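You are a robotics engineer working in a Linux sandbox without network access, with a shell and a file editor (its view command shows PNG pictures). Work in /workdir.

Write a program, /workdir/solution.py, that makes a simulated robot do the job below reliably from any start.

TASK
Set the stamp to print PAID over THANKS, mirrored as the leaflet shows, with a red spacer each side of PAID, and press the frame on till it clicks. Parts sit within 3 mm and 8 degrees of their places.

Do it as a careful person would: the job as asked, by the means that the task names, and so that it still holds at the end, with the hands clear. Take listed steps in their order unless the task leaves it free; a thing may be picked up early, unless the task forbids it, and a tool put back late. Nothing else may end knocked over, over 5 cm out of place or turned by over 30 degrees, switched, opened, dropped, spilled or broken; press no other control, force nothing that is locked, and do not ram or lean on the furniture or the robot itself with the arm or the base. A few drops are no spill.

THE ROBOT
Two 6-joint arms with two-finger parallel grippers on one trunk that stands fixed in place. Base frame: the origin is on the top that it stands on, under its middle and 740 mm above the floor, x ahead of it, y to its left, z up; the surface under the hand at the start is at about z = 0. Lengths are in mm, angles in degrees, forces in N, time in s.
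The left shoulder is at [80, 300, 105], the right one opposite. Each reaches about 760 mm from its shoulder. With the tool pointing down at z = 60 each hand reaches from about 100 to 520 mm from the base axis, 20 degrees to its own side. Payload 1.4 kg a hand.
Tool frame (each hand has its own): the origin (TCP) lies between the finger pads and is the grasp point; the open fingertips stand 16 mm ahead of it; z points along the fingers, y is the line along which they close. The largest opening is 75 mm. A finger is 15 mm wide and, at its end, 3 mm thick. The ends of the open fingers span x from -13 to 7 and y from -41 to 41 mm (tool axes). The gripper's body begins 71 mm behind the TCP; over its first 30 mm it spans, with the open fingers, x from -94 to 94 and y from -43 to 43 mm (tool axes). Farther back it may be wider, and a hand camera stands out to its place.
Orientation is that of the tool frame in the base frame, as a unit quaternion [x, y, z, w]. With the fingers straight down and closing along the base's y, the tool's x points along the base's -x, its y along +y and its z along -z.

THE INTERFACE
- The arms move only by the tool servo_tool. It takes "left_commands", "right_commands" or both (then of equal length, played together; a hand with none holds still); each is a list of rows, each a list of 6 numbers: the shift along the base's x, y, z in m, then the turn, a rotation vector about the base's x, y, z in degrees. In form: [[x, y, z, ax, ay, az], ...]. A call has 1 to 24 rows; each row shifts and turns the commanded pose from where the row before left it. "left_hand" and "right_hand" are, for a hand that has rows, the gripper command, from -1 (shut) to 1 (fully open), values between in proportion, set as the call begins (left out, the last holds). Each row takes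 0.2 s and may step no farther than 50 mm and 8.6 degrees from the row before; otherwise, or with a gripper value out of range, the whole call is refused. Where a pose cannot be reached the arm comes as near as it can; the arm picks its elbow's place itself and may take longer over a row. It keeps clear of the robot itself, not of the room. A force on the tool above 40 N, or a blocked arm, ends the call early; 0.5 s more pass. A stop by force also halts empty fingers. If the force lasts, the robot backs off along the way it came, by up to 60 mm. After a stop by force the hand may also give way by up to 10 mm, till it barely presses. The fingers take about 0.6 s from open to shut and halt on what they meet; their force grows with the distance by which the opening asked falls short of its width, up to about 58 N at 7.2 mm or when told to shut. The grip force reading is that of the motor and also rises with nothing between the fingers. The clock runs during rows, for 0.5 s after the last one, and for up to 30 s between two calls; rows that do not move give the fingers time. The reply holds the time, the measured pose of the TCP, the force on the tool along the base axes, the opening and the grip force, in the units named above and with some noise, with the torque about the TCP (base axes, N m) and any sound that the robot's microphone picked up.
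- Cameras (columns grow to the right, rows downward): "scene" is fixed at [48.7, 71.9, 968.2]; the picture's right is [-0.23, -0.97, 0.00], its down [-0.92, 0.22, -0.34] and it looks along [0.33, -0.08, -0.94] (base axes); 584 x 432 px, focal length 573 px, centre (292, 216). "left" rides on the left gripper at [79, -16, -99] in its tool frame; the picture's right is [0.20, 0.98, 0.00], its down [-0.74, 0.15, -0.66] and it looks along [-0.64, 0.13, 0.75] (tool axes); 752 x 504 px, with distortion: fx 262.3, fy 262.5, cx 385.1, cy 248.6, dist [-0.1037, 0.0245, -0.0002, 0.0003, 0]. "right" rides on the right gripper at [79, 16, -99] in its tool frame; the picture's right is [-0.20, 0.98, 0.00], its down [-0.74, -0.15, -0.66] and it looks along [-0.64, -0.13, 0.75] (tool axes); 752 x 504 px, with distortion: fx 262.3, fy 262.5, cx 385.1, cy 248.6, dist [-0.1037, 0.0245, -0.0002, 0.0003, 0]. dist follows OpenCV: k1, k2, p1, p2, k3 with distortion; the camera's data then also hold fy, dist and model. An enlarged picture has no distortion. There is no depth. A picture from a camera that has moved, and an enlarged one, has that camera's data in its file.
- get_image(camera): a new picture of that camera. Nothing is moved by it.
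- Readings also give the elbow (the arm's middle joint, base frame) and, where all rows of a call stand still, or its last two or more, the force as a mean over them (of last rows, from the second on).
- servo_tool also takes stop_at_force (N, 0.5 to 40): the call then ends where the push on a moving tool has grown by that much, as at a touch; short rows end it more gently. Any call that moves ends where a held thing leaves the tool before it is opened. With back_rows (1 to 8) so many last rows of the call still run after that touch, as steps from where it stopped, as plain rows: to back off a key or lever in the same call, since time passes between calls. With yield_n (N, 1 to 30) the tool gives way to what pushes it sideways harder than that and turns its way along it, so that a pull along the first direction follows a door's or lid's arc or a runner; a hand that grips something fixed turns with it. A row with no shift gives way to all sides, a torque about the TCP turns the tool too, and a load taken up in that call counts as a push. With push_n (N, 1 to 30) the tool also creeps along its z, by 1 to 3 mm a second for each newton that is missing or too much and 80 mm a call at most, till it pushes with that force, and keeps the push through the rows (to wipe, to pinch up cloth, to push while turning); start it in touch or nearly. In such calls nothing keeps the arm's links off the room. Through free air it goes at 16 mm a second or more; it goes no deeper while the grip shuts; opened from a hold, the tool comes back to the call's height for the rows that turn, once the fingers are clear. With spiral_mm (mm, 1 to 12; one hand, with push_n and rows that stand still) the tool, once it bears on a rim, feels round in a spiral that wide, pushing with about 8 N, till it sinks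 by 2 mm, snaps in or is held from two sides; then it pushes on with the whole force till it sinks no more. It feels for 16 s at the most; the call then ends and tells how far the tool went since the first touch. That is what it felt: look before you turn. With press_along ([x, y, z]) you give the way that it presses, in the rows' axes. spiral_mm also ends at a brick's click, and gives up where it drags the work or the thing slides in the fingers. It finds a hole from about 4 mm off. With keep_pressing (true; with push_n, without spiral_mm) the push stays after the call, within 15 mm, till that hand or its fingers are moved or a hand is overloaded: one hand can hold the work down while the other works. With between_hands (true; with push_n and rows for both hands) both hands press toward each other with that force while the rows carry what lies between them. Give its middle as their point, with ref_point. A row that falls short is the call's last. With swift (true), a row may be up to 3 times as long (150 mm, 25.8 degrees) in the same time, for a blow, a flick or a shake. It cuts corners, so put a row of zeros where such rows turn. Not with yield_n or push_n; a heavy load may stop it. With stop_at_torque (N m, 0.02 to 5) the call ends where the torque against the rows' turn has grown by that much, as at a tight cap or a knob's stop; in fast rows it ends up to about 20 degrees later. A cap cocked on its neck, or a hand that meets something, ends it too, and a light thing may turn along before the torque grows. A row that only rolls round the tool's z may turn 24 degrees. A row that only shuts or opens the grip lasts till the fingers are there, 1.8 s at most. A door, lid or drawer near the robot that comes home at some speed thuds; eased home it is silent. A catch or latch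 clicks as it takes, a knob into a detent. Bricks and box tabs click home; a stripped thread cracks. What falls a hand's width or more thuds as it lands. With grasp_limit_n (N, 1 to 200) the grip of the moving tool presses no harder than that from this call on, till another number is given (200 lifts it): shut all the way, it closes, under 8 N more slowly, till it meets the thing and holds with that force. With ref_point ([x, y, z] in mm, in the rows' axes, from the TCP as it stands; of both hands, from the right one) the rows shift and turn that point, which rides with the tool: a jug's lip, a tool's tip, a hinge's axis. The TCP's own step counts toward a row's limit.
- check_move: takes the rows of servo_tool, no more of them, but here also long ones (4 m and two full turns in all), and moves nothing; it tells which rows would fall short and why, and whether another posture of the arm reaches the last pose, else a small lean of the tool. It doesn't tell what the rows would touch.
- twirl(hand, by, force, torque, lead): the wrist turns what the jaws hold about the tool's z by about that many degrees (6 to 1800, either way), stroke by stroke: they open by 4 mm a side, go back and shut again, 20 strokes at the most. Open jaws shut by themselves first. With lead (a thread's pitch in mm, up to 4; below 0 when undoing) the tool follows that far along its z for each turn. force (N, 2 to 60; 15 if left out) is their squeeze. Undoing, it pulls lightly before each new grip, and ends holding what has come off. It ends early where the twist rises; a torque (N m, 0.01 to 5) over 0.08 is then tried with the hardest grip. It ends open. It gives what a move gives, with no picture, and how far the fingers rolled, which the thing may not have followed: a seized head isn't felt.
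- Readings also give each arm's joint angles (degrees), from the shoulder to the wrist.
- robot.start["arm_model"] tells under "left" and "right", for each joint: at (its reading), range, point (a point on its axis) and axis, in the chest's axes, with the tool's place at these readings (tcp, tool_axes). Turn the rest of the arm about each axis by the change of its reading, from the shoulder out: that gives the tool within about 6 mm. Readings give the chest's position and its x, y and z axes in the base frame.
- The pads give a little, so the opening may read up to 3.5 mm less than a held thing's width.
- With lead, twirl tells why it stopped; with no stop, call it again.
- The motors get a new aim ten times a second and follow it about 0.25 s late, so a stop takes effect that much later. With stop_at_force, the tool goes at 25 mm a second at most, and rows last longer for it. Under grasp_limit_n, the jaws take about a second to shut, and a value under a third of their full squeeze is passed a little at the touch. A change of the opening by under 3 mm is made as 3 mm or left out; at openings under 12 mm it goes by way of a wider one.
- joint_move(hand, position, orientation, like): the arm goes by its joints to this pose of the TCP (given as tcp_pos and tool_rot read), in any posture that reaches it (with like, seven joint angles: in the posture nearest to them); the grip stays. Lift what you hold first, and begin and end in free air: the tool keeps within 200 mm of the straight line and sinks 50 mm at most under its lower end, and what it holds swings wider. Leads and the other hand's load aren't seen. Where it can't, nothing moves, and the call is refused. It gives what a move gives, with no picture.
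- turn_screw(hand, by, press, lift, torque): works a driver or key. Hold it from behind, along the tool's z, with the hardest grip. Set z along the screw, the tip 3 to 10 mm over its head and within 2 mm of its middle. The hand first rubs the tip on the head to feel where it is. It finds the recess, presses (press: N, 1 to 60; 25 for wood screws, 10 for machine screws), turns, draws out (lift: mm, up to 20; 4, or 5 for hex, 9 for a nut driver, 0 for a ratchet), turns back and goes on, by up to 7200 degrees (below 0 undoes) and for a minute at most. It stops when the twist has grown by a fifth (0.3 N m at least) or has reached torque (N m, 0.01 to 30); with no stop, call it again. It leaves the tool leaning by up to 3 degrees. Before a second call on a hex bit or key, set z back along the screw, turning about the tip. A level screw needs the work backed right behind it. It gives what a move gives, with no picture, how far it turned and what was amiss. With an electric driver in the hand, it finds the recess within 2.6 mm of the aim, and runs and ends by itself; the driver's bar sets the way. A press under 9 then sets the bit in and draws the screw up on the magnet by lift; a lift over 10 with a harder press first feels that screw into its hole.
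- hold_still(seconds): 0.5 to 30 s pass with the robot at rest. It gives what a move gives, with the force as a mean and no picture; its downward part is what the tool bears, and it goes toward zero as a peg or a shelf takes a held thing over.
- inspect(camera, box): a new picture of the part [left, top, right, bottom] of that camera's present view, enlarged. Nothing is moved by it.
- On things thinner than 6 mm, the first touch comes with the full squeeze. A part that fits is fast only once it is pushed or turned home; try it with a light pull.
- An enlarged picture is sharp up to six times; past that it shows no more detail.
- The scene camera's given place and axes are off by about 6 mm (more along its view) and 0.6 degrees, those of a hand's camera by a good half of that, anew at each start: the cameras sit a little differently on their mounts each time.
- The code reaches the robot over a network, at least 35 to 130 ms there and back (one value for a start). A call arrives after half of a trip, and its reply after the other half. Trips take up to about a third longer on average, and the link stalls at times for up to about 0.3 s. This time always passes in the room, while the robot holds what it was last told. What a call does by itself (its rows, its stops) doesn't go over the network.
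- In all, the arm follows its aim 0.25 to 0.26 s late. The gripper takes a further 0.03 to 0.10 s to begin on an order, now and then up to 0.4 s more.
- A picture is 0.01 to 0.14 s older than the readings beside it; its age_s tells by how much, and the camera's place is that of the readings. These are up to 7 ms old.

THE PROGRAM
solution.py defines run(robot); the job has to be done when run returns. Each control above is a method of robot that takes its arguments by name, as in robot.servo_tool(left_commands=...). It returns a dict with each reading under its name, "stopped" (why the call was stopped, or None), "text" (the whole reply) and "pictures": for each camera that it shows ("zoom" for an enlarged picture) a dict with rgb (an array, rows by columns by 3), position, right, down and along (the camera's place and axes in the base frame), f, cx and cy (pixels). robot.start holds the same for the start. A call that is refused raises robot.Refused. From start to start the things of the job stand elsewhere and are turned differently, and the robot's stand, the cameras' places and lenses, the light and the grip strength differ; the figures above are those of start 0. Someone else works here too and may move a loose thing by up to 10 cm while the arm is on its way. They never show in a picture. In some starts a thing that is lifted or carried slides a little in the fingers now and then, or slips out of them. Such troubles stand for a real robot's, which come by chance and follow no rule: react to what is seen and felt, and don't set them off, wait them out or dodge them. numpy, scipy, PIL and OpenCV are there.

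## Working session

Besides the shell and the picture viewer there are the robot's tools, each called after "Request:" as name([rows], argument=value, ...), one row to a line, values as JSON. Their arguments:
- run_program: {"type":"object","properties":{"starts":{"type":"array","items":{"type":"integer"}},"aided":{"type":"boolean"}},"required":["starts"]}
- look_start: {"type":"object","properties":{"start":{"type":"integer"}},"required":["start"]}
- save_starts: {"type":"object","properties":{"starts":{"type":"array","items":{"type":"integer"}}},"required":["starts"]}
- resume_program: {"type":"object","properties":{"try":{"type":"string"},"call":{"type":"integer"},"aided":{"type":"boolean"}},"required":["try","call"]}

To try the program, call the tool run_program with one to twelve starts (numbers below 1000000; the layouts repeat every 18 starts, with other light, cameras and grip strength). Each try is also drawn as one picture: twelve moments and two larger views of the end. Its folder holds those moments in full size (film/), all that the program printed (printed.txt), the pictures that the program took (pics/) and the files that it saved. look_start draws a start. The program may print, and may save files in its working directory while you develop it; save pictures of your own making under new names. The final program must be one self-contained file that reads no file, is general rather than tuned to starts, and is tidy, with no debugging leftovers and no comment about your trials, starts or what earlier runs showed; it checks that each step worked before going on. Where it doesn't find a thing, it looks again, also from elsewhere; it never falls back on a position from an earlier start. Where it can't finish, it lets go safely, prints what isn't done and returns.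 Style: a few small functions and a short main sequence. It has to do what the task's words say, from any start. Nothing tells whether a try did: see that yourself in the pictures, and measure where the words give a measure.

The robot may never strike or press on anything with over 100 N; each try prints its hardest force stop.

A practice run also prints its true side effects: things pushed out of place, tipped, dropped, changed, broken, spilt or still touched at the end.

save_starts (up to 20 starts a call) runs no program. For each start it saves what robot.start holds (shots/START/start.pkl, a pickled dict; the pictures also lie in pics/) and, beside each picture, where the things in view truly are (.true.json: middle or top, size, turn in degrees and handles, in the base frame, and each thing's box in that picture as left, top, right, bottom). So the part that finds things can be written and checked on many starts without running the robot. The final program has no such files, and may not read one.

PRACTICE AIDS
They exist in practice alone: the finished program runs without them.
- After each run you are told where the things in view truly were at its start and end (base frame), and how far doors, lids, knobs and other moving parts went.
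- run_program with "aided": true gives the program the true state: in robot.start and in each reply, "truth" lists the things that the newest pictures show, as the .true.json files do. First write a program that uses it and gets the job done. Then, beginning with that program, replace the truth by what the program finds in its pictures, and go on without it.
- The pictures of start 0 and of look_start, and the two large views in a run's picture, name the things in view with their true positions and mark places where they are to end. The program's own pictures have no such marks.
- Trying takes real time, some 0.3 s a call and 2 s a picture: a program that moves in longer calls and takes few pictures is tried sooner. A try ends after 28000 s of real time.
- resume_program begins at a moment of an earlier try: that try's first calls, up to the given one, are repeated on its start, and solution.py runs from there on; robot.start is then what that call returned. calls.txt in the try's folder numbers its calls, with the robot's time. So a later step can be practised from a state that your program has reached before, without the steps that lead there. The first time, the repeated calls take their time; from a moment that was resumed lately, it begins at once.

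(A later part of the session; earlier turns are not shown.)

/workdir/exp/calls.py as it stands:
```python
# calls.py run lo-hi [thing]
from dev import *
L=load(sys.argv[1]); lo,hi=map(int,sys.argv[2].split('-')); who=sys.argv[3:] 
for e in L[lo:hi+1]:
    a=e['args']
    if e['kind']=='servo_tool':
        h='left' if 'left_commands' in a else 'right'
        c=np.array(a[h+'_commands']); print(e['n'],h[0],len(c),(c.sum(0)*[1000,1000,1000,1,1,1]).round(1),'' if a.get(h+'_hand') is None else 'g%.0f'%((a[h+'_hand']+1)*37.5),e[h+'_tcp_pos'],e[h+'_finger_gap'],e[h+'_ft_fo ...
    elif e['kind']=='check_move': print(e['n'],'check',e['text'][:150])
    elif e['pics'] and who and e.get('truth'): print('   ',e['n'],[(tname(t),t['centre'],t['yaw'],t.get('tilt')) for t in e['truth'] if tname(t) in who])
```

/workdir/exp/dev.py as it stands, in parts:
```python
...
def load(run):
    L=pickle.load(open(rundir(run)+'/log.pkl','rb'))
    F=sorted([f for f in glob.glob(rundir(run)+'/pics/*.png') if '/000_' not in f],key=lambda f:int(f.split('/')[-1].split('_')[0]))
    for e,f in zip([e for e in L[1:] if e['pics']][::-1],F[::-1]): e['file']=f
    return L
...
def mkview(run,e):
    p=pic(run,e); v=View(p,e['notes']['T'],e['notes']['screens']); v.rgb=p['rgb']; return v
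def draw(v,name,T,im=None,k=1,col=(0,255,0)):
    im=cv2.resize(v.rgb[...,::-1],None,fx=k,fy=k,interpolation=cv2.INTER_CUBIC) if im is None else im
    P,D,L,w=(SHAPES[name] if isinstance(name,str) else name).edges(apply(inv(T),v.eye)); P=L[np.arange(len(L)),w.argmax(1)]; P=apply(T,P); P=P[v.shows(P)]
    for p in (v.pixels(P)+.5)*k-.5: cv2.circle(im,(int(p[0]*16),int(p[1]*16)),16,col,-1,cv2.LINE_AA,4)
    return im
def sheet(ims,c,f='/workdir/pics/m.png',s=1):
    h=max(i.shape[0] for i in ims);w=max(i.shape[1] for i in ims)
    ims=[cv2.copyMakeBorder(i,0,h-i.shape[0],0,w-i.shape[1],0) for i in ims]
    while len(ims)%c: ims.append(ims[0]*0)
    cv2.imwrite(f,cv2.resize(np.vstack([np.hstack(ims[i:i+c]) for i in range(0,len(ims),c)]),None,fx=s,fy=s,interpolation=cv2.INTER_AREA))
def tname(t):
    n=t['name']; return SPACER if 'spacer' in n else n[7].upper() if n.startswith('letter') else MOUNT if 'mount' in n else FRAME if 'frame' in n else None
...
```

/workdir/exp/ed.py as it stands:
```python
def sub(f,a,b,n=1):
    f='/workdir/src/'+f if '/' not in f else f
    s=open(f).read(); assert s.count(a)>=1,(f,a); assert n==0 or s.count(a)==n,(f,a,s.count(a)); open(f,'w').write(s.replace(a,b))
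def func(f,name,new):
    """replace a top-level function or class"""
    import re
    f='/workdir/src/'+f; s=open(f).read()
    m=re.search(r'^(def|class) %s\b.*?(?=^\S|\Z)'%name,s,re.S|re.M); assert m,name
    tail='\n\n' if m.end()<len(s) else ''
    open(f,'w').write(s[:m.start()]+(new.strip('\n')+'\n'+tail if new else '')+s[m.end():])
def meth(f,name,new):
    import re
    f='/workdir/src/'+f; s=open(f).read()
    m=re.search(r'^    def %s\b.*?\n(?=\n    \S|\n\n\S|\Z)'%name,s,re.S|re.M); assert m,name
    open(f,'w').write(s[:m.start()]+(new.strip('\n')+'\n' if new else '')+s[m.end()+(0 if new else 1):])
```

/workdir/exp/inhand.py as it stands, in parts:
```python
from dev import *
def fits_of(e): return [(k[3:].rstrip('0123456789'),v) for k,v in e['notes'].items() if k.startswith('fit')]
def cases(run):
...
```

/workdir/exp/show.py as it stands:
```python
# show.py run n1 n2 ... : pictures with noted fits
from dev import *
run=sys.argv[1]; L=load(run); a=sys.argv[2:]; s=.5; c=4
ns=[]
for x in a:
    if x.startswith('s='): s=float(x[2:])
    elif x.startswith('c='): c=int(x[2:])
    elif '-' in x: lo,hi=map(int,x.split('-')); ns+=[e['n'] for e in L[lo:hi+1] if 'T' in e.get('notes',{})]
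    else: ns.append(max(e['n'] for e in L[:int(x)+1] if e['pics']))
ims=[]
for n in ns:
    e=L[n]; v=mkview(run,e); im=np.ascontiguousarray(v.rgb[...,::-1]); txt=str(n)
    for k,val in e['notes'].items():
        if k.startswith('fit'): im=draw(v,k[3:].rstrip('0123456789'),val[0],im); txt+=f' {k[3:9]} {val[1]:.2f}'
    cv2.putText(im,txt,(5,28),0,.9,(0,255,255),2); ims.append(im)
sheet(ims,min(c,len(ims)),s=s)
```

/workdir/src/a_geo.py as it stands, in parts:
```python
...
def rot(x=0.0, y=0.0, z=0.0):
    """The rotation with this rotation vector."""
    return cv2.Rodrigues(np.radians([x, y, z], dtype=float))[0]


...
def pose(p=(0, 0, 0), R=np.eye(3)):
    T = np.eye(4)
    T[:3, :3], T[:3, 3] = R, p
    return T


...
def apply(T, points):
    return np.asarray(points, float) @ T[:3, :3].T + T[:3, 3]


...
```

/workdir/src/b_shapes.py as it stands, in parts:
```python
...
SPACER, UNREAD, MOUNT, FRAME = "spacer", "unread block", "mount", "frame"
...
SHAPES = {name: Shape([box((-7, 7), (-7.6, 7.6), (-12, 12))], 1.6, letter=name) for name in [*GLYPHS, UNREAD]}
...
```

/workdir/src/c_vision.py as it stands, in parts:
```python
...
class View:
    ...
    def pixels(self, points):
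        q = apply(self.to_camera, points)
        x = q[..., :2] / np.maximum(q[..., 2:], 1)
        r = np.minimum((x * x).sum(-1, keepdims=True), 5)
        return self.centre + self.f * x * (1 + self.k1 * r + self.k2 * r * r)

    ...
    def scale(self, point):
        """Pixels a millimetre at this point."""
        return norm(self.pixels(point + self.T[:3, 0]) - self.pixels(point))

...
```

```bash
cd /workdir; p(){ echo "== $1"; awk -v a=$2 -v b=$3 '$1>=a && $1<=b' runs/023_start$1/dbg.txt | cut -c1-120; }; p 27 440 522; p 20 650 745
```

```text
== 27
442 load   2.0   0.3  -1.9   0.2   1.2   0.0 | True
446 load  -0.0  -0.1  -0.0   0.0   0.1  -0.0 | True
449 align   0.5   0.5   0.0  -0.6  -0.3   0.1 |   1.3  -1.0   1.4 |
451 align  -0.8   0.0   0.7  -0.5  -0.1   0.4 |  -0.7  -0.2   0.2 |
451 sink   4.4   0.0  14.2  -0.5  -0.1   0.4 |  -0.7  -0.2   0.2 | 1.5
453 sink   3.8   0.5   7.7  -0.3  -0.1   0.3 |  -3.5   1.7  -1.6 | 1.5
455 sink   3.8   0.3   2.5  -0.7  -0.1   0.2 |   0.0  -0.2   0.5 | 1.5
455 close   3.8   0.3   2.5  -0.7  -0.1   0.2 |   0.0  -0.2   0.5 | 0
457 close   1.4   0.5   0.1  -0.4  -0.5   0.0 |   0.8  -0.1   1.3 | 3.4
459 close   1.2   0.4   0.2   0.2  -1.5   0.2 |   1.3   1.3   1.1 | 6.6
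461 close   1.6   0.5   0.3  -0.1  -1.9   0.3 |   1.8   1.0  -0.2 | 10.2
466   find spacer   0.1   0.2 | 0.78 1.0
466   find D   0.1  -0.3 | 0.78 0.98
466   find I   0.3   0.3 | 0.77 0.98
466   find A   0.6  -0.2 | 0.72 0.97
466   find P   1.4  -0.2 | 0.79 0.96
466   find spacer  -1.6  -0.6 | 0.72 0.0
470 take left spacer 299.3 -27.4  22.4 | 1.0
488 load  -5.0  -0.1  -5.2  -0.3  -6.4   0.1 | True
493 load   0.4   0.1  -0.4   0.1   1.4   0.1 | True
496 align   1.0   0.3   0.6  -0.8   0.1  -0.3 |   0.6  -0.3   0.0 |
498 align  -0.0   0.8   0.2  -0.9  -0.0   0.1 |   0.1  -0.3   0.6 |
498 close   5.9   0.8  13.7  -0.9  -0.0   0.1 |   0.1  -0.3   0.6 | 0
500 close   1.0  -0.0  12.2  -0.5  -0.1  -0.0 |   2.3   0.8  -0.4 | 1.1
502 close   0.8   0.2  12.2  -0.3  -0.7   0.2 |   0.7   0.4   0.8 | 4.0
504 close   0.7   0.2  12.2  -0.3  -1.0   0.3 |   1.4   2.2  -0.5 | 6.7
504 sink   0.7   0.2  12.2  -0.3  -1.0   0.3 |   1.4   2.2  -0.5 | 1.5
506 sink   1.0  -0.2   9.0  -0.4  -1.4   0.3 |   1.3   1.1   2.4 | 1.5
508 sink   1.1  -0.4   8.4  -0.7  -1.4   0.2 |  -0.9   1.5   5.4 | 1.5
510 sink   1.0  -0.4   8.4  -0.6  -1.5   0.2 |  -0.6   0.4   5.6 | 1.5
512 sink   1.1  -0.4   8.3  -0.7  -1.5   0.2 |   1.2   1.8   5.9 | 1.5
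514 sink   1.1  -0.5   8.3  -0.9  -1.5   0.2 |   0.8   1.0   6.3 | 1.5
516 sink   1.1  -0.4   8.2  -1.0  -1.5   0.2 |   1.0   0.2   6.3 | 1.5
520 SETBACK the spacer did not enter the channel
== 20
655 take left spacer 155.2  45.5  13.2 | 1.0
671 load  -4.3  -0.1  -5.4   0.1  -6.5   0.0 | True
675 load  -0.2  -0.0   0.2  -0.1  -0.2   0.0 | True
678 align   0.8   1.4   1.5  -0.1  -0.6   0.0 |   0.9   0.4   0.1 |
680 align   0.9   1.0   0.3  -0.1  -0.4  -0.1 |   0.1  -0.1   0.3 |
682 align  -0.4  -0.1  -1.4  -0.3   0.3  -0.1 |   0.3  -0.8   0.1 |
682 close   4.9  -0.1  12.1  -0.3   0.3  -0.1 |   0.3  -0.8   0.1 | 0
684 close   2.2  -2.1   9.5  -0.7   0.4  -0.3 |  -0.7   0.2   0.2 | 3.3
686 close   0.7  -1.7  10.3  -0.3   0.2  -0.5 |  -0.4  -1.2   0.3 | 6.0
686 sink   0.7  -1.7  10.3  -0.3   0.2  -0.5 |  -0.4  -1.2   0.3 | 1.5
688 sink   1.0  -0.3   9.5   0.1  -0.1  -0.6 |  -1.8  -0.5   1.7 | 1.5
690 sink   1.1   0.0   8.8   0.4  -0.3  -0.6 |  -0.8  -1.9   6.3 | 1.5
692 sink   1.1   0.2   8.8   0.5  -0.3  -0.6 |  -0.5  -1.5   5.6 | 1.5
694 sink   1.2   0.3   8.6   0.6  -0.3  -0.6 |  -0.2  -2.3   6.4 | 1.5
696 sink   1.2   0.3   8.6   0.6  -0.3  -0.6 |  -1.4  -1.9   5.4 | 1.5
698 sink   1.2   0.3   8.6   0.6  -0.3  -0.6 |  -0.3  -2.0   6.0 | 1.5
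702 SETBACK the spacer did not enter the channel
710   find spacer   0.2   0.5 | 0.89 1.0
710   find D   0.1   0.1 | 0.72 0.97
710   find I   0.2  -0.1 | 0.58 0.95
710   find A   0.8  -0.0 | 0.67 0.97
710   find P   2.0  -0.1 | 0.7 0.98
710   find spacer  -1.5  -1.1 | 0.5 0.0
714 load   0.3   0.1  -0.4  -0.1   0.5  -0.0 | True
717 align   0.7   2.0   1.3   0.2  -0.0  -0.3 |  -0.2   0.0   0.8 |
719 align  -0.3   0.7   0.3  -0.2   0.0  -0.2 |   1.1  -0.2   0.6 |
719 close   6.2   0.7  13.8  -0.2   0.0  -0.2 |   1.1  -0.2   0.6 | 0
721 close   1.2   0.4  12.3  -0.2   0.2  -0.2 |  -0.3  -0.4  -0.2 | 0.9
723 close   1.1   0.5  12.0  -0.2  -0.4  -0.4 |   1.0  -2.6  -0.1 | 4.1
725 close   0.9   0.1  11.2  -0.2  -0.9  -0.6 |  -1.0  -1.4   0.5 | 7.0
727 close   0.6  -0.0  11.4   0.1  -1.3  -0.8 |   0.0  -1.3   0.3 | 9.6
727 sink   0.6  -0.0  11.4   0.1  -1.3  -0.8 |   0.0  -1.3   0.3 | 1.5
729 sink   0.9   0.3   9.9   0.5  -1.6  -0.7 |  -0.3  -2.5   1.9 | 1.5
731 sink   1.0   0.4   9.4   0.3  -1.8  -0.7 |  -1.2  -2.9   7.8 | 1.5
733 sink   1.0   0.3   9.6   0.8  -2.0  -0.7 |  -1.6  -2.1   6.0 | 1.5
735 sink   1.0   0.6   9.6   0.8  -2.0  -0.7 |  -0.4  -1.1   5.5 | 1.5
737 sink   0.9   0.7   9.6   0.9  -2.0  -0.6 |  -0.7  -2.2   6.6 | 1.5
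739 sink   0.9   0.7   9.6   1.1  -2.0  -0.7 |  -1.4  -2.0   5.5 | 1.5
743 SETBACK the spacer did not enter the channel
```

```bash
cd /workdir/exp; python calls.py 23:27 451-520 P A spacer | cut -c1-230 | sed -n '1,14p;44,80p'; python show.py 23:27 461 466 504 516 s=1 c=2
```

```text
    451 [('spacer', [302.0, -17.0, 19.0], 77.0, 0), ('P', [284.0, 227.0, 53.0], 58.0, 2), ('A', [275.0, 212.0, 39.0], 58.0, 0), ('spacer', [253.0, 176.0, 37.0], 58.0, 0), ('A', [355.0, -164.0, 21.0], 33.0, 0)]
452 l 3 [-0. -0. -6. -0.  0. -0.]  [281.4, 220.3, 66.6] 14.2 [-3.5, 1.7, -1.6]  
    453 [('spacer', [302.0, -17.0, 19.0], 77.0, 0), ('P', [284.0, 227.0, 46.0], 58.0, 1), ('A', [275.0, 212.0, 39.0], 58.0, 0), ('spacer', [253.0, 176.0, 37.0], 58.0, 0), ('A', [355.0, -164.0, 21.0], 33.0, 0)]
454 l 3 [ 0.2 -0.2 -6.  -0.   0.  -0. ]  [282.1, 220.9, 61.4] 14.2 [0.0, -0.2, 0.5]  
    455 [('spacer', [302.0, -17.0, 19.0], 77.0, 0), ('P', [284.0, 227.0, 41.0], 58.0, 1), ('A', [275.0, 212.0, 39.0], 58.0, 0), ('spacer', [253.0, 176.0, 37.0], 58.0, 0), ('A', [355.0, -164.0, 21.0], 33.0, 0)]
456 l 2 [-3.3 -4.8  0.  -0.1  0.  -0. ]  [280.0, 218.1, 59.2] 14.2 [0.8, -0.1, 1.3]  
    457 [('spacer', [302.0, -17.0, 19.0], 77.0, 0), ('P', [283.0, 225.0, 39.0], 58.0, 1), ('A', [275.0, 212.0, 39.0], 58.0, 0), ('spacer', [253.0, 176.0, 37.0], 58.0, 0), ('A', [355.0, -164.0, 21.0], 33.0, 0)]
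458 l 2 [-1.9 -2.8  0.  -0.1  0.  -0. ]  [279.8, 216.9, 59.4] 14.2 [1.3, 1.3, 1.1]  
    459 [('spacer', [302.0, -17.0, 19.0], 77.0, 0), ('P', [282.0, 224.0, 39.0], 59.0, 2), ('A', [275.0, 211.0, 39.0], 58.0, 0), ('spacer', [253.0, 176.0, 37.0], 58.0, 0), ('A', [355.0, -164.0, 21.0], 33.0, 0)]
460 l 2 [-1.8 -2.7  0.  -0.1  0.  -0. ]  [279.0, 216.0, 60.0] 14.2 [1.8, 1.0, -0.2]  
    461 [('spacer', [302.0, -17.0, 19.0], 77.0, 0), ('P', [282.0, 224.0, 40.0], 59.0, 3), ('A', [275.0, 211.0, 39.0], 58.0, 1), ('spacer', [253.0, 176.0, 37.0], 58.0, 1), ('A', [355.0, -164.0, 21.0], 33.0, 0)]
462 l 5 [0. 0. 0. 0. 0. 0.] g23 [276.4, 214.3, 59.0] 23.2 [0.7, -0.1, 0.6]  
463 l 3 [ 0.  0. 45. -0.  0. -0.]  [274.3, 213.5, 102.8] 23.2 [-0.7, -0.4, -1.4]  
464 check every row is in reach
    494 [('spacer', [293.0, 241.0, 86.0], -122.0, 1), ('P', [283.0, 224.0, 39.0], 58.0, 0), ('A', [275.0, 212.0, 39.0], 58.0, 0), ('spacer', [253.0, 176.0, 37.0], 58.0, 0), ('A', [355.0, -164.0, 21.0], 33.0, 0)]
495 l 3 [ -1.5  -1.7 -18.9   0.7  -1.2   0.1]  [287.4, 231.1, 91.7] 13.9 [0.6, -0.3, 0.0]  
    496 [('spacer', [292.0, 241.0, 68.0], -122.0, 2), ('P', [283.0, 224.0, 39.0], 58.0, 0), ('A', [275.0, 212.0, 39.0], 58.0, 0), ('spacer', [253.0, 176.0, 37.0], 58.0, 0), ('A', [355.0, -164.0, 21.0], 33.0, 0)]
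497 l 3 [ -0.2  -1.1 -17.2   0.4   0.6   0.3]  [286.7, 230.1, 74.8] 13.9 [0.1, -0.3, 0.6]  
    498 [('spacer', [292.0, 240.0, 51.0], -122.0, 2), ('P', [283.0, 224.0, 39.0], 58.0, 0), ('A', [275.0, 212.0, 39.0], 58.0, 0), ('spacer', [253.0, 176.0, 37.0], 58.0, 0), ('A', [355.0, -164.0, 21.0], 33.0, 0)]
499 l 3 [-3.4 -5.  -0.  -0.1  0.1 -0. ]  [284.7, 224.9, 73.2] 13.9 [2.3, 0.8, -0.4]  
    500 [('spacer', [290.0, 235.0, 49.0], -122.0, 2), ('P', [283.0, 223.0, 39.0], 58.0, 0), ('A', [275.0, 212.0, 39.0], 58.0, 0), ('spacer', [253.0, 176.0, 37.0], 58.0, 0), ('A', [355.0, -164.0, 21.0], 33.0, 0)]
501 l 2 [-1.7 -2.5 -0.  -0.1  0.1 -0. ]  [284.2, 224.4, 73.2] 13.9 [0.7, 0.4, 0.8]  
    502 [('spacer', [289.0, 235.0, 49.0], -122.0, 2), ('P', [282.0, 223.0, 39.0], 58.0, 0), ('A', [275.0, 212.0, 39.0], 58.0, 0), ('spacer', [253.0, 176.0, 37.0], 58.0, 0), ('A', [355.0, -164.0, 21.0], 33.0, 0)]
503 l 1 [-1.6 -2.4  0.  -0.1  0.1 -0. ]  [283.7, 223.7, 73.1] 13.9 [1.4, 2.2, -0.5]  
    504 [('spacer', [289.0, 235.0, 49.0], -122.0, 2), ('P', [282.0, 223.0, 39.0], 58.0, 1), ('A', [275.0, 211.0, 39.0], 58.0, 1), ('spacer', [253.0, 176.0, 37.0], 58.0, 0), ('A', [355.0, -164.0, 21.0], 33.0, 0)]
505 l 3 [ 0.1 -0.  -6.  -0.1  0.  -0. ]  [284.0, 223.9, 69.6] 13.9 [1.3, 1.1, 2.4]  
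    506 [('spacer', [290.0, 235.0, 46.0], -122.0, 3), ('P', [282.0, 223.0, 39.0], 58.0, 0), ('A', [275.0, 212.0, 39.0], 58.0, 0), ('spacer', [253.0, 176.0, 37.0], 58.0, 1), ('A', [355.0, -164.0, 21.0], 33.0, 0)]
507 l 3 [-0.2  0.1 -6.  -0.1  0.  -0. ]  [284.5, 224.0, 68.7] 13.9 [-0.9, 1.5, 5.4]  
    508 [('spacer', [290.0, 235.0, 45.0], -122.0, 3), ('P', [283.0, 223.0, 39.0], 58.0, 0), ('A', [275.0, 211.0, 39.0], 58.0, 0), ('spacer', [253.0, 176.0, 37.0], 58.0, 0), ('A', [355.0, -164.0, 21.0], 33.0, 0)]
509 l 1 [-0.2  0.2  0.  -0.1  0.  -0. ]  [284.5, 223.9, 68.7] 13.9 [-0.6, 0.4, 5.6]  
    510 [('spacer', [290.0, 235.0, 45.0], -122.0, 3), ('P', [283.0, 223.0, 39.0], 58.0, 0), ('A', [275.0, 211.0, 39.0], 58.0, 0), ('spacer', [253.0, 176.0, 37.0], 58.0, 0), ('A', [355.0, -164.0, 21.0], 33.0, 0)]
511 l 1 [-0.2  0.2  0.  -0.1  0.  -0. ]  [284.4, 223.9, 68.7] 13.9 [1.2, 1.8, 5.9]  
    512 [('spacer', [290.0, 235.0, 45.0], -122.0, 3), ('P', [283.0, 223.0, 39.0], 58.0, 0), ('A', [275.0, 211.0, 39.0], 58.0, 0), ('spacer', [253.0, 176.0, 37.0], 58.0, 0), ('A', [355.0, -164.0, 21.0], 33.0, 0)]
513 l 1 [-0.3  0.2  0.  -0.1  0.  -0. ]  [284.4, 224.2, 68.7] 13.9 [0.8, 1.0, 6.3]  
    514 [('spacer', [290.0, 235.0, 45.0], -122.0, 3), ('P', [283.0, 223.0, 39.0], 58.0, 0), ('A', [275.0, 211.0, 39.0], 58.0, 0), ('spacer', [253.0, 176.0, 37.0], 58.0, 0), ('A', [355.0, -164.0, 21.0], 33.0, 0)]
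515 l 1 [-0.3  0.2  0.  -0.1  0.  -0. ]  [284.4, 224.1, 68.7] 13.9 [1.0, 0.2, 6.3]  
    516 [('spacer', [290.0, 235.0, 45.0], -122.0, 3), ('P', [283.0, 223.0, 39.0], 58.0, 0), ('A', [275.0, 211.0, 39.0], 58.0, 0), ('spacer', [253.0, 176.0, 37.0], 58.0, 0), ('A', [355.0, -164.0, 21.0], 33.0, 0)]
517 l 1 [-0.3  0.2  0.  -0.1  0.  -0. ]  [284.4, 224.1, 68.7] 13.9 [0.4, -0.4, 7.0]  
    518 [('spacer', [290.0, 235.0, 45.0], -122.0, 3), ('P', [283.0, 223.0, 39.0], 58.0, 0), ('A', [275.0, 211.0, 39.0], 58.0, 0), ('spacer', [253.0, 176.0, 37.0], 58.0, 0), ('A', [355.0, -164.0, 21.0], 33.0, 0)]
519 l 3 [ 4.3  6.4 -0.   0.  -0.   0. ]  [285.2, 226.5, 68.7] 13.9 [0.9, 0.3, 6.4]  
    520 [('spacer', [290.0, 235.0, 45.0], -122.0, 2), ('P', [283.0, 223.0, 39.0], 58.0, 0), ('A', [275.0, 211.0, 39.0], 58.0, 0), ('spacer', [253.0, 176.0, 37.0], 58.0, 0), ('A', [355.0, -164.0, 21.0], 33.0, 0)]
```

View /workdir/pics/m.png

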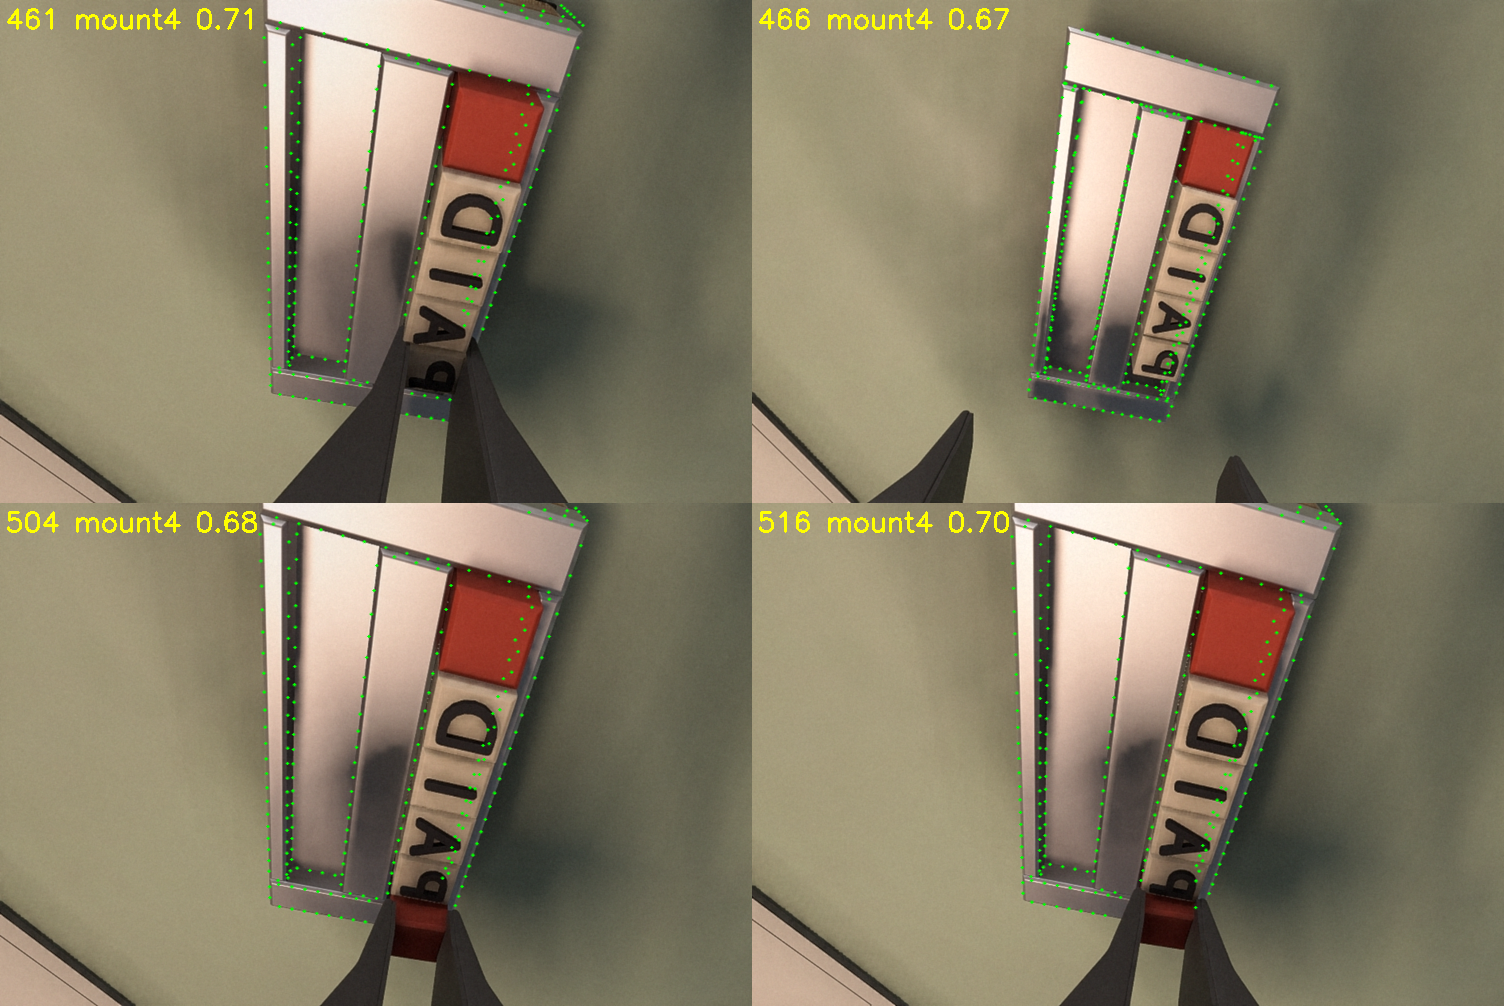

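```bash
cd /workdir/exp; python calls.py 23:27 470-494 spacer | cut -c1-150 ; python show.py 23:27 476-493 s=.66 c=3
```

```text
    470 [('spacer', [302.0, -17.0, 19.0], 77.0, 0), ('spacer', [253.0, 176.0, 37.0], 58.0, 0)]
471 check every row is in reach
472 check every row is in reach
473 check every row is in reach
474 l 18 [-16.4   5.6 -33.7   7.2  -2.5 -93.8] g27 [302.2, -31.2, 77.9] 27.4 [0.3, 0.8, 0.1]  
    475 [('spacer', [302.0, -17.0, 19.0], 77.0, 0), ('spacer', [253.0, 176.0, 37.0], 58.0, 0)]
476 l 2 [-5.2  6.7 -8.2 -5.8  0.8  0.1]  [295.4, -25.3, 65.9] 27.4 [2.0, -3.3, 0.3]  
    477 [('spacer', [302.0, -17.0, 19.0], 77.0, 0), ('spacer', [253.0, 176.0, 37.0], 58.0, 0)]
478 l 1 [ 3.1  0.3  3.8 -1.9 -0.6  0.4]  [298.2, -25.9, 69.7] 27.4 [1.1, -3.4, -0.7]  
    479 [('spacer', [302.0, -17.0, 19.0], 77.0, 0), ('spacer', [253.0, 176.0, 37.0], 58.0, 0)]
480 l 2 [  0.6   1.5 -16.5  -0.1   0.    0.2]  [298.3, -23.0, 53.5] 27.4 [0.8, -1.5, -0.6]  
    481 [('spacer', [302.0, -17.0, 19.0], 77.0, 0), ('spacer', [253.0, 176.0, 37.0], 58.0, 0)]
482 l 1 [-0.1 -3.  -2.5 -0.4  0.3 -0.1]  [297.6, -25.5, 51.4] 27.4 [-0.8, 1.9, -0.6]  
    483 [('spacer', [302.0, -17.0, 19.0], 77.0, 0), ('spacer', [253.0, 176.0, 37.0], 58.0, 0)]
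484 l 1 [-0.6 -1.5 -7.1  0.1  0.3 -0.3]  [299.1, -27.4, 48.4] 27.4 [0.1, -0.4, 1.5]  
485 l 1 [-2.4  1.2 -4.8  0.6  0.6 -0.1]  [297.0, -25.1, 43.1] 27.4 [0.0, 0.0, 0.1]  
486 l 5 [0. 0. 0. 0. 0. 0.] g0 [297.0, -25.2, 43.2] 13.9 [0.2, -0.2, 2.1]  
487 l 3 [ 0.   0.  55.   0.1  0.5 -0.1]  [295.4, -26.2, 90.8] 13.9 [-0.4, 2.1, -0.8]  
    488 [('spacer', [300.0, -18.0, 66.0], 77.0, 2), ('spacer', [253.0, 176.0, 37.0], 58.0, 0)]
489 check every row is in reach
490 check every row is in reach
491 l 24 [ -7.  259.5  14.    9.7   8.2 160.1]  [288.1, 232.4, 109.8] 13.9 [0.0, -0.5, 1.1]  
492 l 2 [0. 0. 0. 0. 0. 0.]  [288.1, 232.4, 109.8] 13.9 [0.4, 0.0, -0.5]  
    493 [('spacer', [293.0, 241.0, 86.0], -122.0, 1), ('spacer', [253.0, 176.0, 37.0], 58.0, 0)]
    494 [('spacer', [293.0, 241.0, 86.0], -122.0, 1), ('spacer', [253.0, 176.0, 37.0], 58.0, 0)]
```

View /workdir/pics/m.png

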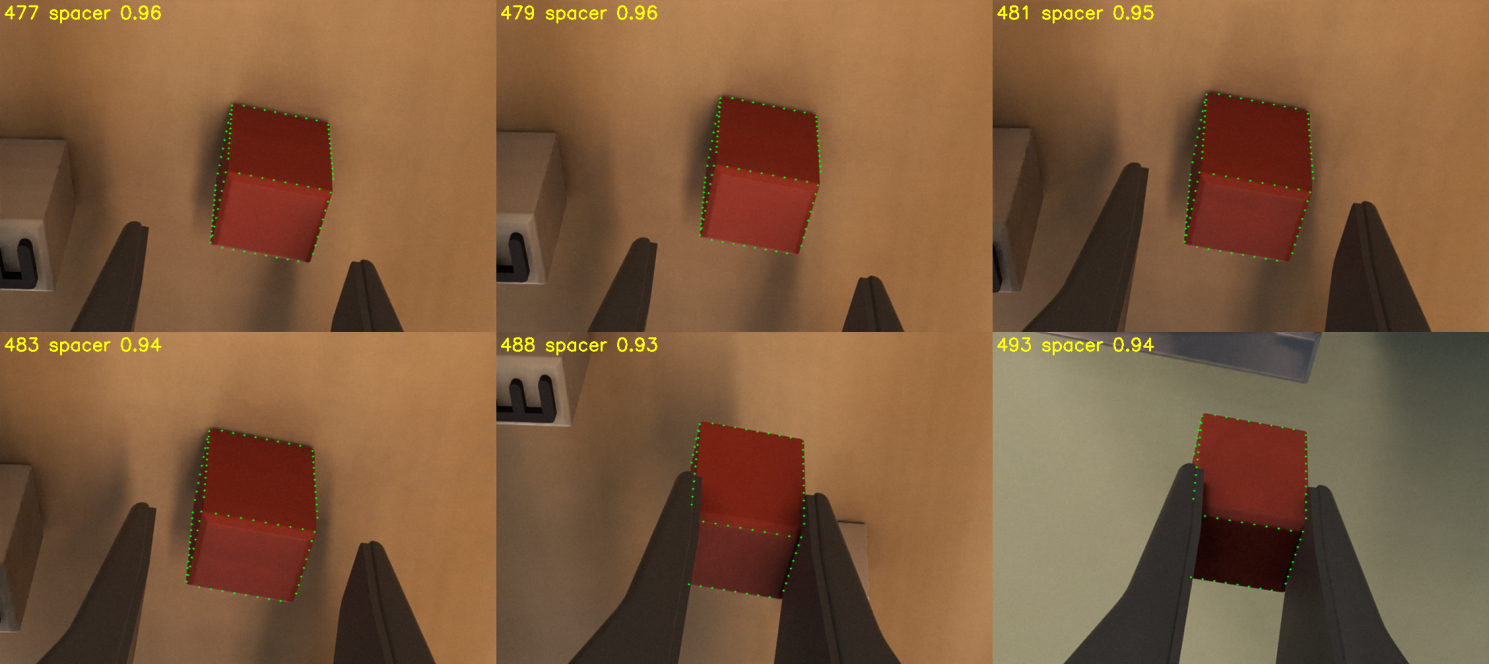

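```bash
cd /workdir/exp; cat > last.py <<'E'
# every seat attempt: estimate at the end of sinking vs truth
from dev import *
import re
pre=sys.argv[1]; allrows=len(sys.argv)>2
for d in sorted(glob.glob(f'/workdir/runs/{pre}*')):
    L=pickle.load(open(d+'/log.pkl','rb')); lines=[l.split() for l in open(d+'/dbg.txt') if l[0].isdigit()]
    i=0
    while i<len(lines):
        if lines[i][1] in('sink','close'):
            j=i
            while j<len(lines) and lines[j][1] in('sink','close'): j+=1
            seq=lines[i:j]; last=seq[0][1]=='close'; fail=j<len(lines) and lines[j][1]=='SETBACK'
            if last or fail or allrows:
                sinks=[l for l in seq if l[1]=='sink']
                out=[]
                for l in (sinks[0],sinks[-1]) if sinks else ():
                    n=int(l[0]); est=np.array(l[2:8],float); tr=L[n]['truth']; m=[t for t in tr if tname(t)==MOUNT][0]
                    M=pose(m['centre'],rot(z=m['yaw'])); B=[(apply(inv(M),t['centre']),t) for t in tr if tname(t) not in(None,MOUNT,FRAME)]
                    B=[(p,t) for p,t in B if abs(p[0])<60 and abs(p[1])<30 and p[2]>10]
                    if (np.array(m['centre'][:2])-[60,300])@M[:2,0]<0: B=[(p*[-1,-1,1],t) for p,t in B]
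                    row=[b for b in B if b[0][1]<0] or B; p,t=max(row,key=lambda b:b[0][0])
                    dy=(t['yaw']-m['yaw']+90)%180-90
                    out.append('est %4.1f %4.1f %4.1f r%4.1f p%4.1f w%4.1f tru %4.1f %4.1f %4.1f t%d w%2d'%(*est,(p[0]+35.9+7)%14-7,(abs(p[1])-15.5)*np.sign(p[1]),p[2]-(19 if tname(t)==SPACER else 21),t['tilt'],dy))
                print(d[-7:].split('t')[-1],seq[0][0],(tname(t) or '')[:2],'FAIL' if fail else 'ok  ',' -> '.join(out))
            i=j
        else: i+=1
E
python last.py 023
```

```text
15 139 sp FAIL est  4.9 -0.4 14.7 r-0.2 p-0.2 w 0.2 tru  6.3 -0.2  8.0 t7 w 0 -> est  5.3 -0.3  6.7 r-0.6 p-0.9 w 0.3 tru -6.7  0.0  0.0 t7 w 0
15 175 sp FAIL est  4.4  0.7 14.3 r-0.2 p-0.6 w 0.2 tru  6.1  0.8  7.0 t7 w-1 -> est  2.5  0.1  7.2 r-0.4 p-0.6 w 0.3 tru  4.1  0.3  0.0 t7 w-1
20 682 sp FAIL est  0.7 -1.7 10.3 r-0.3 p 0.2 w-0.5 tru -0.0 -1.4 10.0 t1 w-1 -> est  1.2  0.3  8.6 r 0.6 p-0.3 w-0.6 tru  1.0  0.6  8.0 t1 w-1
20 719 sp FAIL est  0.6 -0.0 11.4 r 0.1 p-1.3 w-0.8 tru -0.3  0.8 11.0 t2 w-2 -> est  0.9  0.7  9.6 r 1.1 p-2.0 w-0.7 tru -0.3  0.8 10.0 t3 w-1
22 730 sp FAIL est  0.8  0.4  9.6 r-1.2 p-0.2 w-0.1 tru -0.1 -0.1  9.0 t3 w-1 -> est  0.9  0.5  8.1 r-0.9 p-0.7 w-0.2 tru -0.1 -0.1  8.0 t3 w-1
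22 770 sp FAIL est  0.5 -3.0 10.0 r-0.8 p-0.2 w-0.4 tru -0.9 -3.2 10.0 t3 w-1 -> est  1.1 -1.2  8.4 r-1.7 p-1.2 w 0.0 tru -0.0 -1.1  8.0 t4 w-1
22 810 sp FAIL est  0.7 -0.1 10.5 r-0.6 p-0.6 w-0.1 tru -0.1 -0.1 10.0 t3 w-1 -> est  0.8  0.2  8.3 r-0.3 p-0.9 w-0.2 tru -0.1 -0.1  8.0 t3 w-1
23 697 sp ok   est  0.6 -0.3 16.0 r-0.1 p-1.0 w 0.1 tru -0.3 -0.5 16.0 t2 w 0 -> est  2.7 -0.4  4.3 r 0.3 p-1.9 w 0.0 tru  1.0 -1.0  4.0 t3 w 0
25 1017 sp FAIL est  0.7 -1.6 12.4 r 0.2 p 0.3 w-0.3 tru  0.4 -1.7 12.0 t2 w 0 -> est  0.8  0.3  8.5 r 0.6 p-0.8 w-0.2 tru  0.5  0.3  8.0 t1 w 0
25 1060 sp FAIL est  0.7 -2.5 11.7 r 0.3 p 0.2 w-0.4 tru  0.4 -2.7 12.0 t2 w 0 -> est  1.0 -0.0 10.2 r 0.1 p-0.3 w-0.3 tru  0.7 -0.3 10.0 t2 w-1
27 498 sp FAIL est  0.7  0.2 12.2 r-0.3 p-1.0 w 0.3 tru -0.6  0.7 12.0 t2 w 0 -> est  1.1 -0.4  8.2 r-1.0 p-1.5 w 0.2 tru -0.1 -0.1  8.0 t3 w 0
27 764 sp FAIL est  0.1  0.0 13.1 r-0.2 p-0.1 w 0.0 tru -0.6  0.7 12.0 t2 w 0 -> est  0.2 -0.4  8.7 r-0.3 p-0.1 w 0.1 tru -0.1 -0.1  8.0 t2 w 0
30 294 I FAIL est  5.3  0.5 13.6 r 0.2 p-0.1 w 0.0 tru  1.1 -0.6 15.0 t1 w13 -> est  5.4  1.6  6.3 r 0.9 p-0.2 w-0.1 tru  1.3  0.4  7.0 t1 w12
30 656 sp ok   est  1.6 -2.0 15.2 r 0.6 p-0.5 w-0.6 tru -1.1 -1.6 16.0 t176 w 0 -> est  2.3  0.5  2.7 r-0.0 p-1.5 w-0.5 tru  0.5  1.1  3.0 t175 w 0
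30 1190 T ok   est  0.7 -1.3 12.8 r 0.1 p-2.1 w 0.0 tru -1.0 -1.4 15.0 t5 w 0 -> est  1.3  0.7  2.0 r 0.8 p-3.4 w 0.3 tru -0.6  0.6  4.0 t6 w 0
35 517 A FAIL est  5.5 -0.2 14.3 r-0.2 p-0.0 w 0.1 tru  5.3 -0.4 14.0 t1 w-20 -> est  5.0 -0.3  7.8 r-0.7 p-0.7 w-0.1 tru  4.3  0.7  8.0 t2 w-19
35 730 sp FAIL est  0.6 -0.7  9.5 r 0.6 p 0.7 w-0.0 tru  0.3 -0.4  8.0 t4 w-1 -> est  0.9 -1.0  9.0 r-0.7 p-0.9 w-0.0 tru  0.3 -0.4  7.0 t4 w-1
35 1230 sp FAIL est  1.4 -0.4 11.7 r 1.3 p-0.6 w 0.4 tru -0.7 -0.4 11.0 t3 w 0 -> est  2.3 -0.5  8.3 r 0.1 p-2.2 w 0.3 tru  0.3 -0.4  8.0 t5 w 0
35 1279 sp FAIL est  1.4  1.6 11.6 r-0.4 p-0.4 w 0.1 tru -1.5  1.7 12.0 t3 w 0 -> est  2.4  0.6  7.6 r-0.7 p-1.5 w 0.1 tru  0.4  0.6  8.0 t4 w 0
35 1328 sp FAIL est  1.3 -1.3 13.4 r 0.2 p-0.9 w 0.2 tru -1.7 -1.3 14.0 t4 w 0 -> est  2.9 -1.5  8.0 r-1.6 p-3.9 w 0.2 tru  0.3 -1.4  9.0 t6 w 0
8 733 sp FAIL est  0.8  0.8 14.1 r 0.3 p-0.2 w-0.1 tru -0.7  0.6 14.0 t2 w 0 -> est  1.1  0.7  7.1 r 0.4 p-1.2 w-0.0 tru -0.7  0.6  7.0 t2 w 0
8 773 sp FAIL est  0.7  0.2 11.4 r 0.1 p-1.2 w-0.2 tru -1.3 -0.2 11.0 t3 w-1 -> est  1.3  0.3  7.5 r 0.5 p-1.8 w-0.3 tru  0.1  0.0  7.0 t3 w-1
8 815 sp FAIL est  0.7 -0.0 10.7 r 0.4 p-0.3 w-0.0 tru -1.3 -0.2 11.0 t2 w 0 -> est  1.2  0.3  7.0 r 0.3 p-1.0 w-0.0 tru  0.1  0.0  7.0 t2 w 0
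8 907 sp ok   est  0.6 -3.2 12.3 r 0.8 p-0.7 w-0.4 tru -0.9 -3.0 12.0 t2 w-1 -> est  2.4  0.1  1.5 r 0.7 p-1.7 w-0.4 tru  0.9 -0.6  1.0 t3 w-1
8 1630 T ok   est  0.4 -0.0  9.6 r-0.2 p 0.1 w 0.1 tru  0.3 -0.4  9.0 t1 w 0 -> est  0.9  0.7  1.9 r-0.4 p-2.1 w 0.1 tru  0.9  0.4  0.0 t1 w 0
```

```bash
cd /workdir/exp; python - <<'E'
from ed import *
sub('/workdir/exp/last.py',"                print(d[-7:]","""                n0=int([l for l in lines[:i] if l[1]=='load'][-1][0]); nt=L[n0]['notes']; H=inv(nt['tool'])@[v for k,v in nt.items() if k.startswith('fit')][0][0]
                out=out[-1:]+['hand %5.1f %4.1f %4.1f lean %4.1f gap %.1f'%(*H[:3,3],np.degrees(np.arctan(H[0,2]/H[2,2])),L[n0-1].get('left_finger_gap',0))]
                print(d[-7:]""")
E
python last.py 023 | cut -c1-140; python last.py 023_start8 all | cut -c1-140
```

```text
15 139 sp FAIL est  5.3 -0.3  6.7 r-0.6 p-0.9 w 0.3 tru -6.7  0.0  0.0 t7 w 0 -> hand   0.8 -1.3 20.7 lean -12.0 gap 13.7
15 175 sp FAIL est  2.5  0.1  7.2 r-0.4 p-0.6 w 0.3 tru  4.1  0.3  0.0 t7 w-1 -> hand   0.7 -1.2 20.7 lean -12.0 gap 13.7
20 682 sp FAIL est  1.2  0.3  8.6 r 0.6 p-0.3 w-0.6 tru  1.0  0.6  8.0 t1 w-1 -> hand  -1.1  0.0 21.5 lean  6.3 gap 14.3
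20 719 sp FAIL est  0.9  0.7  9.6 r 1.1 p-2.0 w-0.7 tru -0.3  0.8 10.0 t3 w-1 -> hand  -1.4  0.1 22.0 lean  6.8 gap 14.3
22 730 sp FAIL est  0.9  0.5  8.1 r-0.9 p-0.7 w-0.2 tru -0.1 -0.1  8.0 t3 w-1 -> hand  -1.2  0.1 22.7 lean  6.3 gap 14.0
22 770 sp FAIL est  1.1 -1.2  8.4 r-1.7 p-1.2 w 0.0 tru -0.0 -1.1  8.0 t4 w-1 -> hand  -1.2  0.1 22.8 lean  6.4 gap 14.0
22 810 sp FAIL est  0.8  0.2  8.3 r-0.3 p-0.9 w-0.2 tru -0.1 -0.1  8.0 t3 w-1 -> hand  -1.2  0.1 22.8 lean  6.5 gap 14.0
23 697 sp ok   est  2.7 -0.4  4.3 r 0.3 p-1.9 w 0.0 tru  1.0 -1.0  4.0 t3 w 0 -> hand   0.8  0.5 25.3 lean 20.7 gap 13.8
25 1017 sp FAIL est  0.8  0.3  8.5 r 0.6 p-0.8 w-0.2 tru  0.5  0.3  8.0 t1 w 0 -> hand  -2.9 -0.0 22.1 lean  5.9 gap 14.1
25 1060 sp FAIL est  1.0 -0.0 10.2 r 0.1 p-0.3 w-0.3 tru  0.7 -0.3 10.0 t2 w-1 -> hand  -2.9  0.0 22.2 lean  6.0 gap 14.1
27 498 sp FAIL est  1.1 -0.4  8.2 r-1.0 p-1.5 w 0.2 tru -0.1 -0.1  8.0 t3 w 0 -> hand  -3.0  0.2 23.3 lean  7.7 gap 13.9
27 764 sp FAIL est  0.2 -0.4  8.7 r-0.3 p-0.1 w 0.1 tru -0.1 -0.1  8.0 t2 w 0 -> hand  -2.0 -0.2 22.1 lean  6.8 gap 13.9
30 294 I FAIL est  5.4  1.6  6.3 r 0.9 p-0.2 w-0.1 tru  1.3  0.4  7.0 t1 w12 -> hand   8.6 -1.7 15.5 lean -0.2 gap 14.9
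30 656 sp ok   est  2.3  0.5  2.7 r-0.0 p-1.5 w-0.5 tru  0.5  1.1  3.0 t175 w 0 -> hand  -3.1  0.3 27.4 lean -6.5 gap 13.9
30 1190 T ok   est  1.3  0.7  2.0 r 0.8 p-3.4 w 0.3 tru -0.6  0.6  4.0 t6 w 0 -> hand   2.3  0.2 18.8 lean -23.8 gap 13.9
35 517 A FAIL est  5.0 -0.3  7.8 r-0.7 p-0.7 w-0.1 tru  4.3  0.7  8.0 t2 w-19 -> hand   3.9  0.2 16.6 lean -0.7 gap 17.4
35 730 sp FAIL est  0.9 -1.0  9.0 r-0.7 p-0.9 w-0.0 tru  0.3 -0.4  7.0 t4 w-1 -> hand  -0.4 -0.6 21.2 lean  4.1 gap 13.9
35 1230 sp FAIL est  2.3 -0.5  8.3 r 0.1 p-2.2 w 0.3 tru  0.3 -0.4  8.0 t5 w 0 -> hand  -1.5  0.6 23.7 lean  8.1 gap 13.9
35 1279 sp FAIL est  2.4  0.6  7.6 r-0.7 p-1.5 w 0.1 tru  0.4  0.6  8.0 t4 w 0 -> hand  -1.6  0.5 23.9 lean  8.1 gap 13.9
35 1328 sp FAIL est  2.9 -1.5  8.0 r-1.6 p-3.9 w 0.2 tru  0.3 -1.4  9.0 t6 w 0 -> hand  -1.7  0.5 24.0 lean  8.3 gap 13.9
8 733 sp FAIL est  1.1  0.7  7.1 r 0.4 p-1.2 w-0.0 tru -0.7  0.6  7.0 t2 w 0 -> hand  -1.7 -0.0 24.2 lean  6.9 gap 14.0
8 773 sp FAIL est  1.3  0.3  7.5 r 0.5 p-1.8 w-0.3 tru  0.1  0.0  7.0 t3 w-1 -> hand  -1.7  0.0 24.3 lean  7.1 gap 14.0
8 815 sp FAIL est  1.2  0.3  7.0 r 0.3 p-1.0 w-0.0 tru  0.1  0.0  7.0 t2 w 0 -> hand  -1.8  0.0 24.4 lean  7.1 gap 14.0
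8 907 sp ok   est  2.4  0.1  1.5 r 0.7 p-1.7 w-0.4 tru  0.9 -0.6  1.0 t3 w-1 -> hand  -0.5  0.1 24.4 lean  6.6 gap 14.0
8 1630 T ok   est  0.9  0.7  1.9 r-0.4 p-2.1 w 0.1 tru  0.9  0.4  0.0 t1 w 0 -> hand   3.2 -0.0 17.9 lean  0.2 gap 14.3
8 199 sp ok   est  5.5  0.2  0.4 r-0.2 p-0.3 w-0.3 tru  3.5 -0.6  1.0 t1 w 0 -> hand  -2.7  0.1 23.9 lean  7.1 gap 14.0
8 323 D ok   est  6.5  0.1  3.1 r 0.1 p-0.3 w 0.3 tru -6.2  0.9  0.0 t3 w 0 -> hand   6.7 -0.6 17.4 lean 11.9 gap 14.1
8 378 I ok   est 13.8 -0.1  2.3 r-0.4 p-0.3 w-0.0 tru -2.1  0.2  3.0 t1 w 1 -> hand   0.0  0.2 19.8 lean  0.9 gap 14.1
8 476 A ok   est  5.8  0.6  2.6 r 0.6 p-0.5 w-0.2 tru  5.7  0.7  2.0 t1 w 0 -> hand   3.6  0.1 18.6 lean 13.4 gap 14.1
8 648 P ok   est  5.1 -0.1  1.2 r-0.1 p 0.0 w 0.1 tru  4.1  0.0  1.0 t1 w-2 -> hand   2.8  0.3 15.4 lean -1.6 gap 14.3
8 733 sp FAIL est  1.1  0.7  7.1 r 0.4 p-1.2 w-0.0 tru -0.7  0.6  7.0 t2 w 0 -> hand  -1.7 -0.0 24.2 lean  6.9 gap 14.0
8 773 sp FAIL est  1.3  0.3  7.5 r 0.5 p-1.8 w-0.3 tru  0.1  0.0  7.0 t3 w-1 -> hand  -1.7  0.0 24.3 lean  7.1 gap 14.0
8 815 sp FAIL est  1.2  0.3  7.0 r 0.3 p-1.0 w-0.0 tru  0.1  0.0  7.0 t2 w 0 -> hand  -1.8  0.0 24.4 lean  7.1 gap 14.0
8 907 sp ok   est  2.4  0.1  1.5 r 0.7 p-1.7 w-0.4 tru  0.9 -0.6  1.0 t3 w-1 -> hand  -0.5  0.1 24.4 lean  6.6 gap 14.0
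8 953 S ok   est  4.1 -0.0  2.2 r-0.4 p-0.5 w-0.3 tru  3.1  0.2  3.0 t1 w 1 -> hand   2.0  0.2 18.3 lean  0.8 gap 14.3
8 1064 K ok   est  4.2 -0.3  2.7 r 0.1 p-0.4 w-0.3 tru  3.5 -0.7  2.0 t1 w-1 -> hand   5.1  0.4 16.8 lean 12.6 gap 14.3
8 1409 N ok   est  4.7  0.2  2.0 r-0.1 p-0.2 w 0.2 tru  4.3  0.7  2.0 t1 w 1 -> hand   4.1  0.0 14.6 lean -0.6 gap 14.1
8 1451 A ok   est  5.9  0.4  2.1 r-0.4 p-0.3 w-0.1 tru  5.3  0.7  3.0 t1 w 0 -> hand   0.8  0.4 17.1 lean  0.3 gap 14.3
8 1543 H ok   est  5.3  0.2  1.4 r-0.1 p-0.2 w 0.0 tru  5.7 -0.2  1.0 t1 w-1 -> hand   3.6  0.3 15.3 lean  0.1 gap 14.1
8 1630 T ok   est  0.9  0.7  1.9 r-0.4 p-2.1 w 0.1 tru  0.9  0.4  0.0 t1 w 0 -> hand   3.2 -0.0 17.9 lean  0.2 gap 14.3
```

```bash
cd /workdir/exp; cat > multi.py <<'E'
# multi.py RUN s:n s:n ... crops around the noted fit
from dev import *
run=sys.argv[1]; ims=[]; cache={}; c=6; W=250
for a in sys.argv[2:]:
    if a.startswith('c='): c=int(a[2:]); continue
    if a.startswith('w='): W=int(a[2:]); continue
    s,n=a.split(':'); r=f'{run}:{s}'
    if r not in cache: cache={r:load(r)}
    e=cache[r][int(n)]; v=mkview(r,e); k,(T,sh)=[(k,val) for k,val in e['notes'].items() if k.startswith('fit')][0]; name=k[3:].rstrip('0123456789')
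    im=draw(v,name,T); uv=v.pixels(T[:3,3]); h=int(v.scale(T[:3,3])*(SHAPES[name].radius+7))
    im=cv2.resize(cv2.getRectSubPix(im,(2*h,2*h),tuple(map(float,uv))),(W,W),interpolation=cv2.INTER_AREA if 2*h>W else cv2.INTER_CUBIC)
    cv2.putText(im,f'{a} {name[:3]} {sh:.2f}',(3,16),0,.55,(0,255,255),2); ims.append(im)
sheet(ims,c)
E
python multi.py 23 23:820 23:981 20:279 20:285 20:399 20:827 20:856 20:874 8:277 8:308 8:1023 8:1083 8:1256 22:299 22:337 30:269 30:287 35:293 35:510 35:587 25:216 25:384 15:351 15:434 w=260
```

```text
(no output)
```

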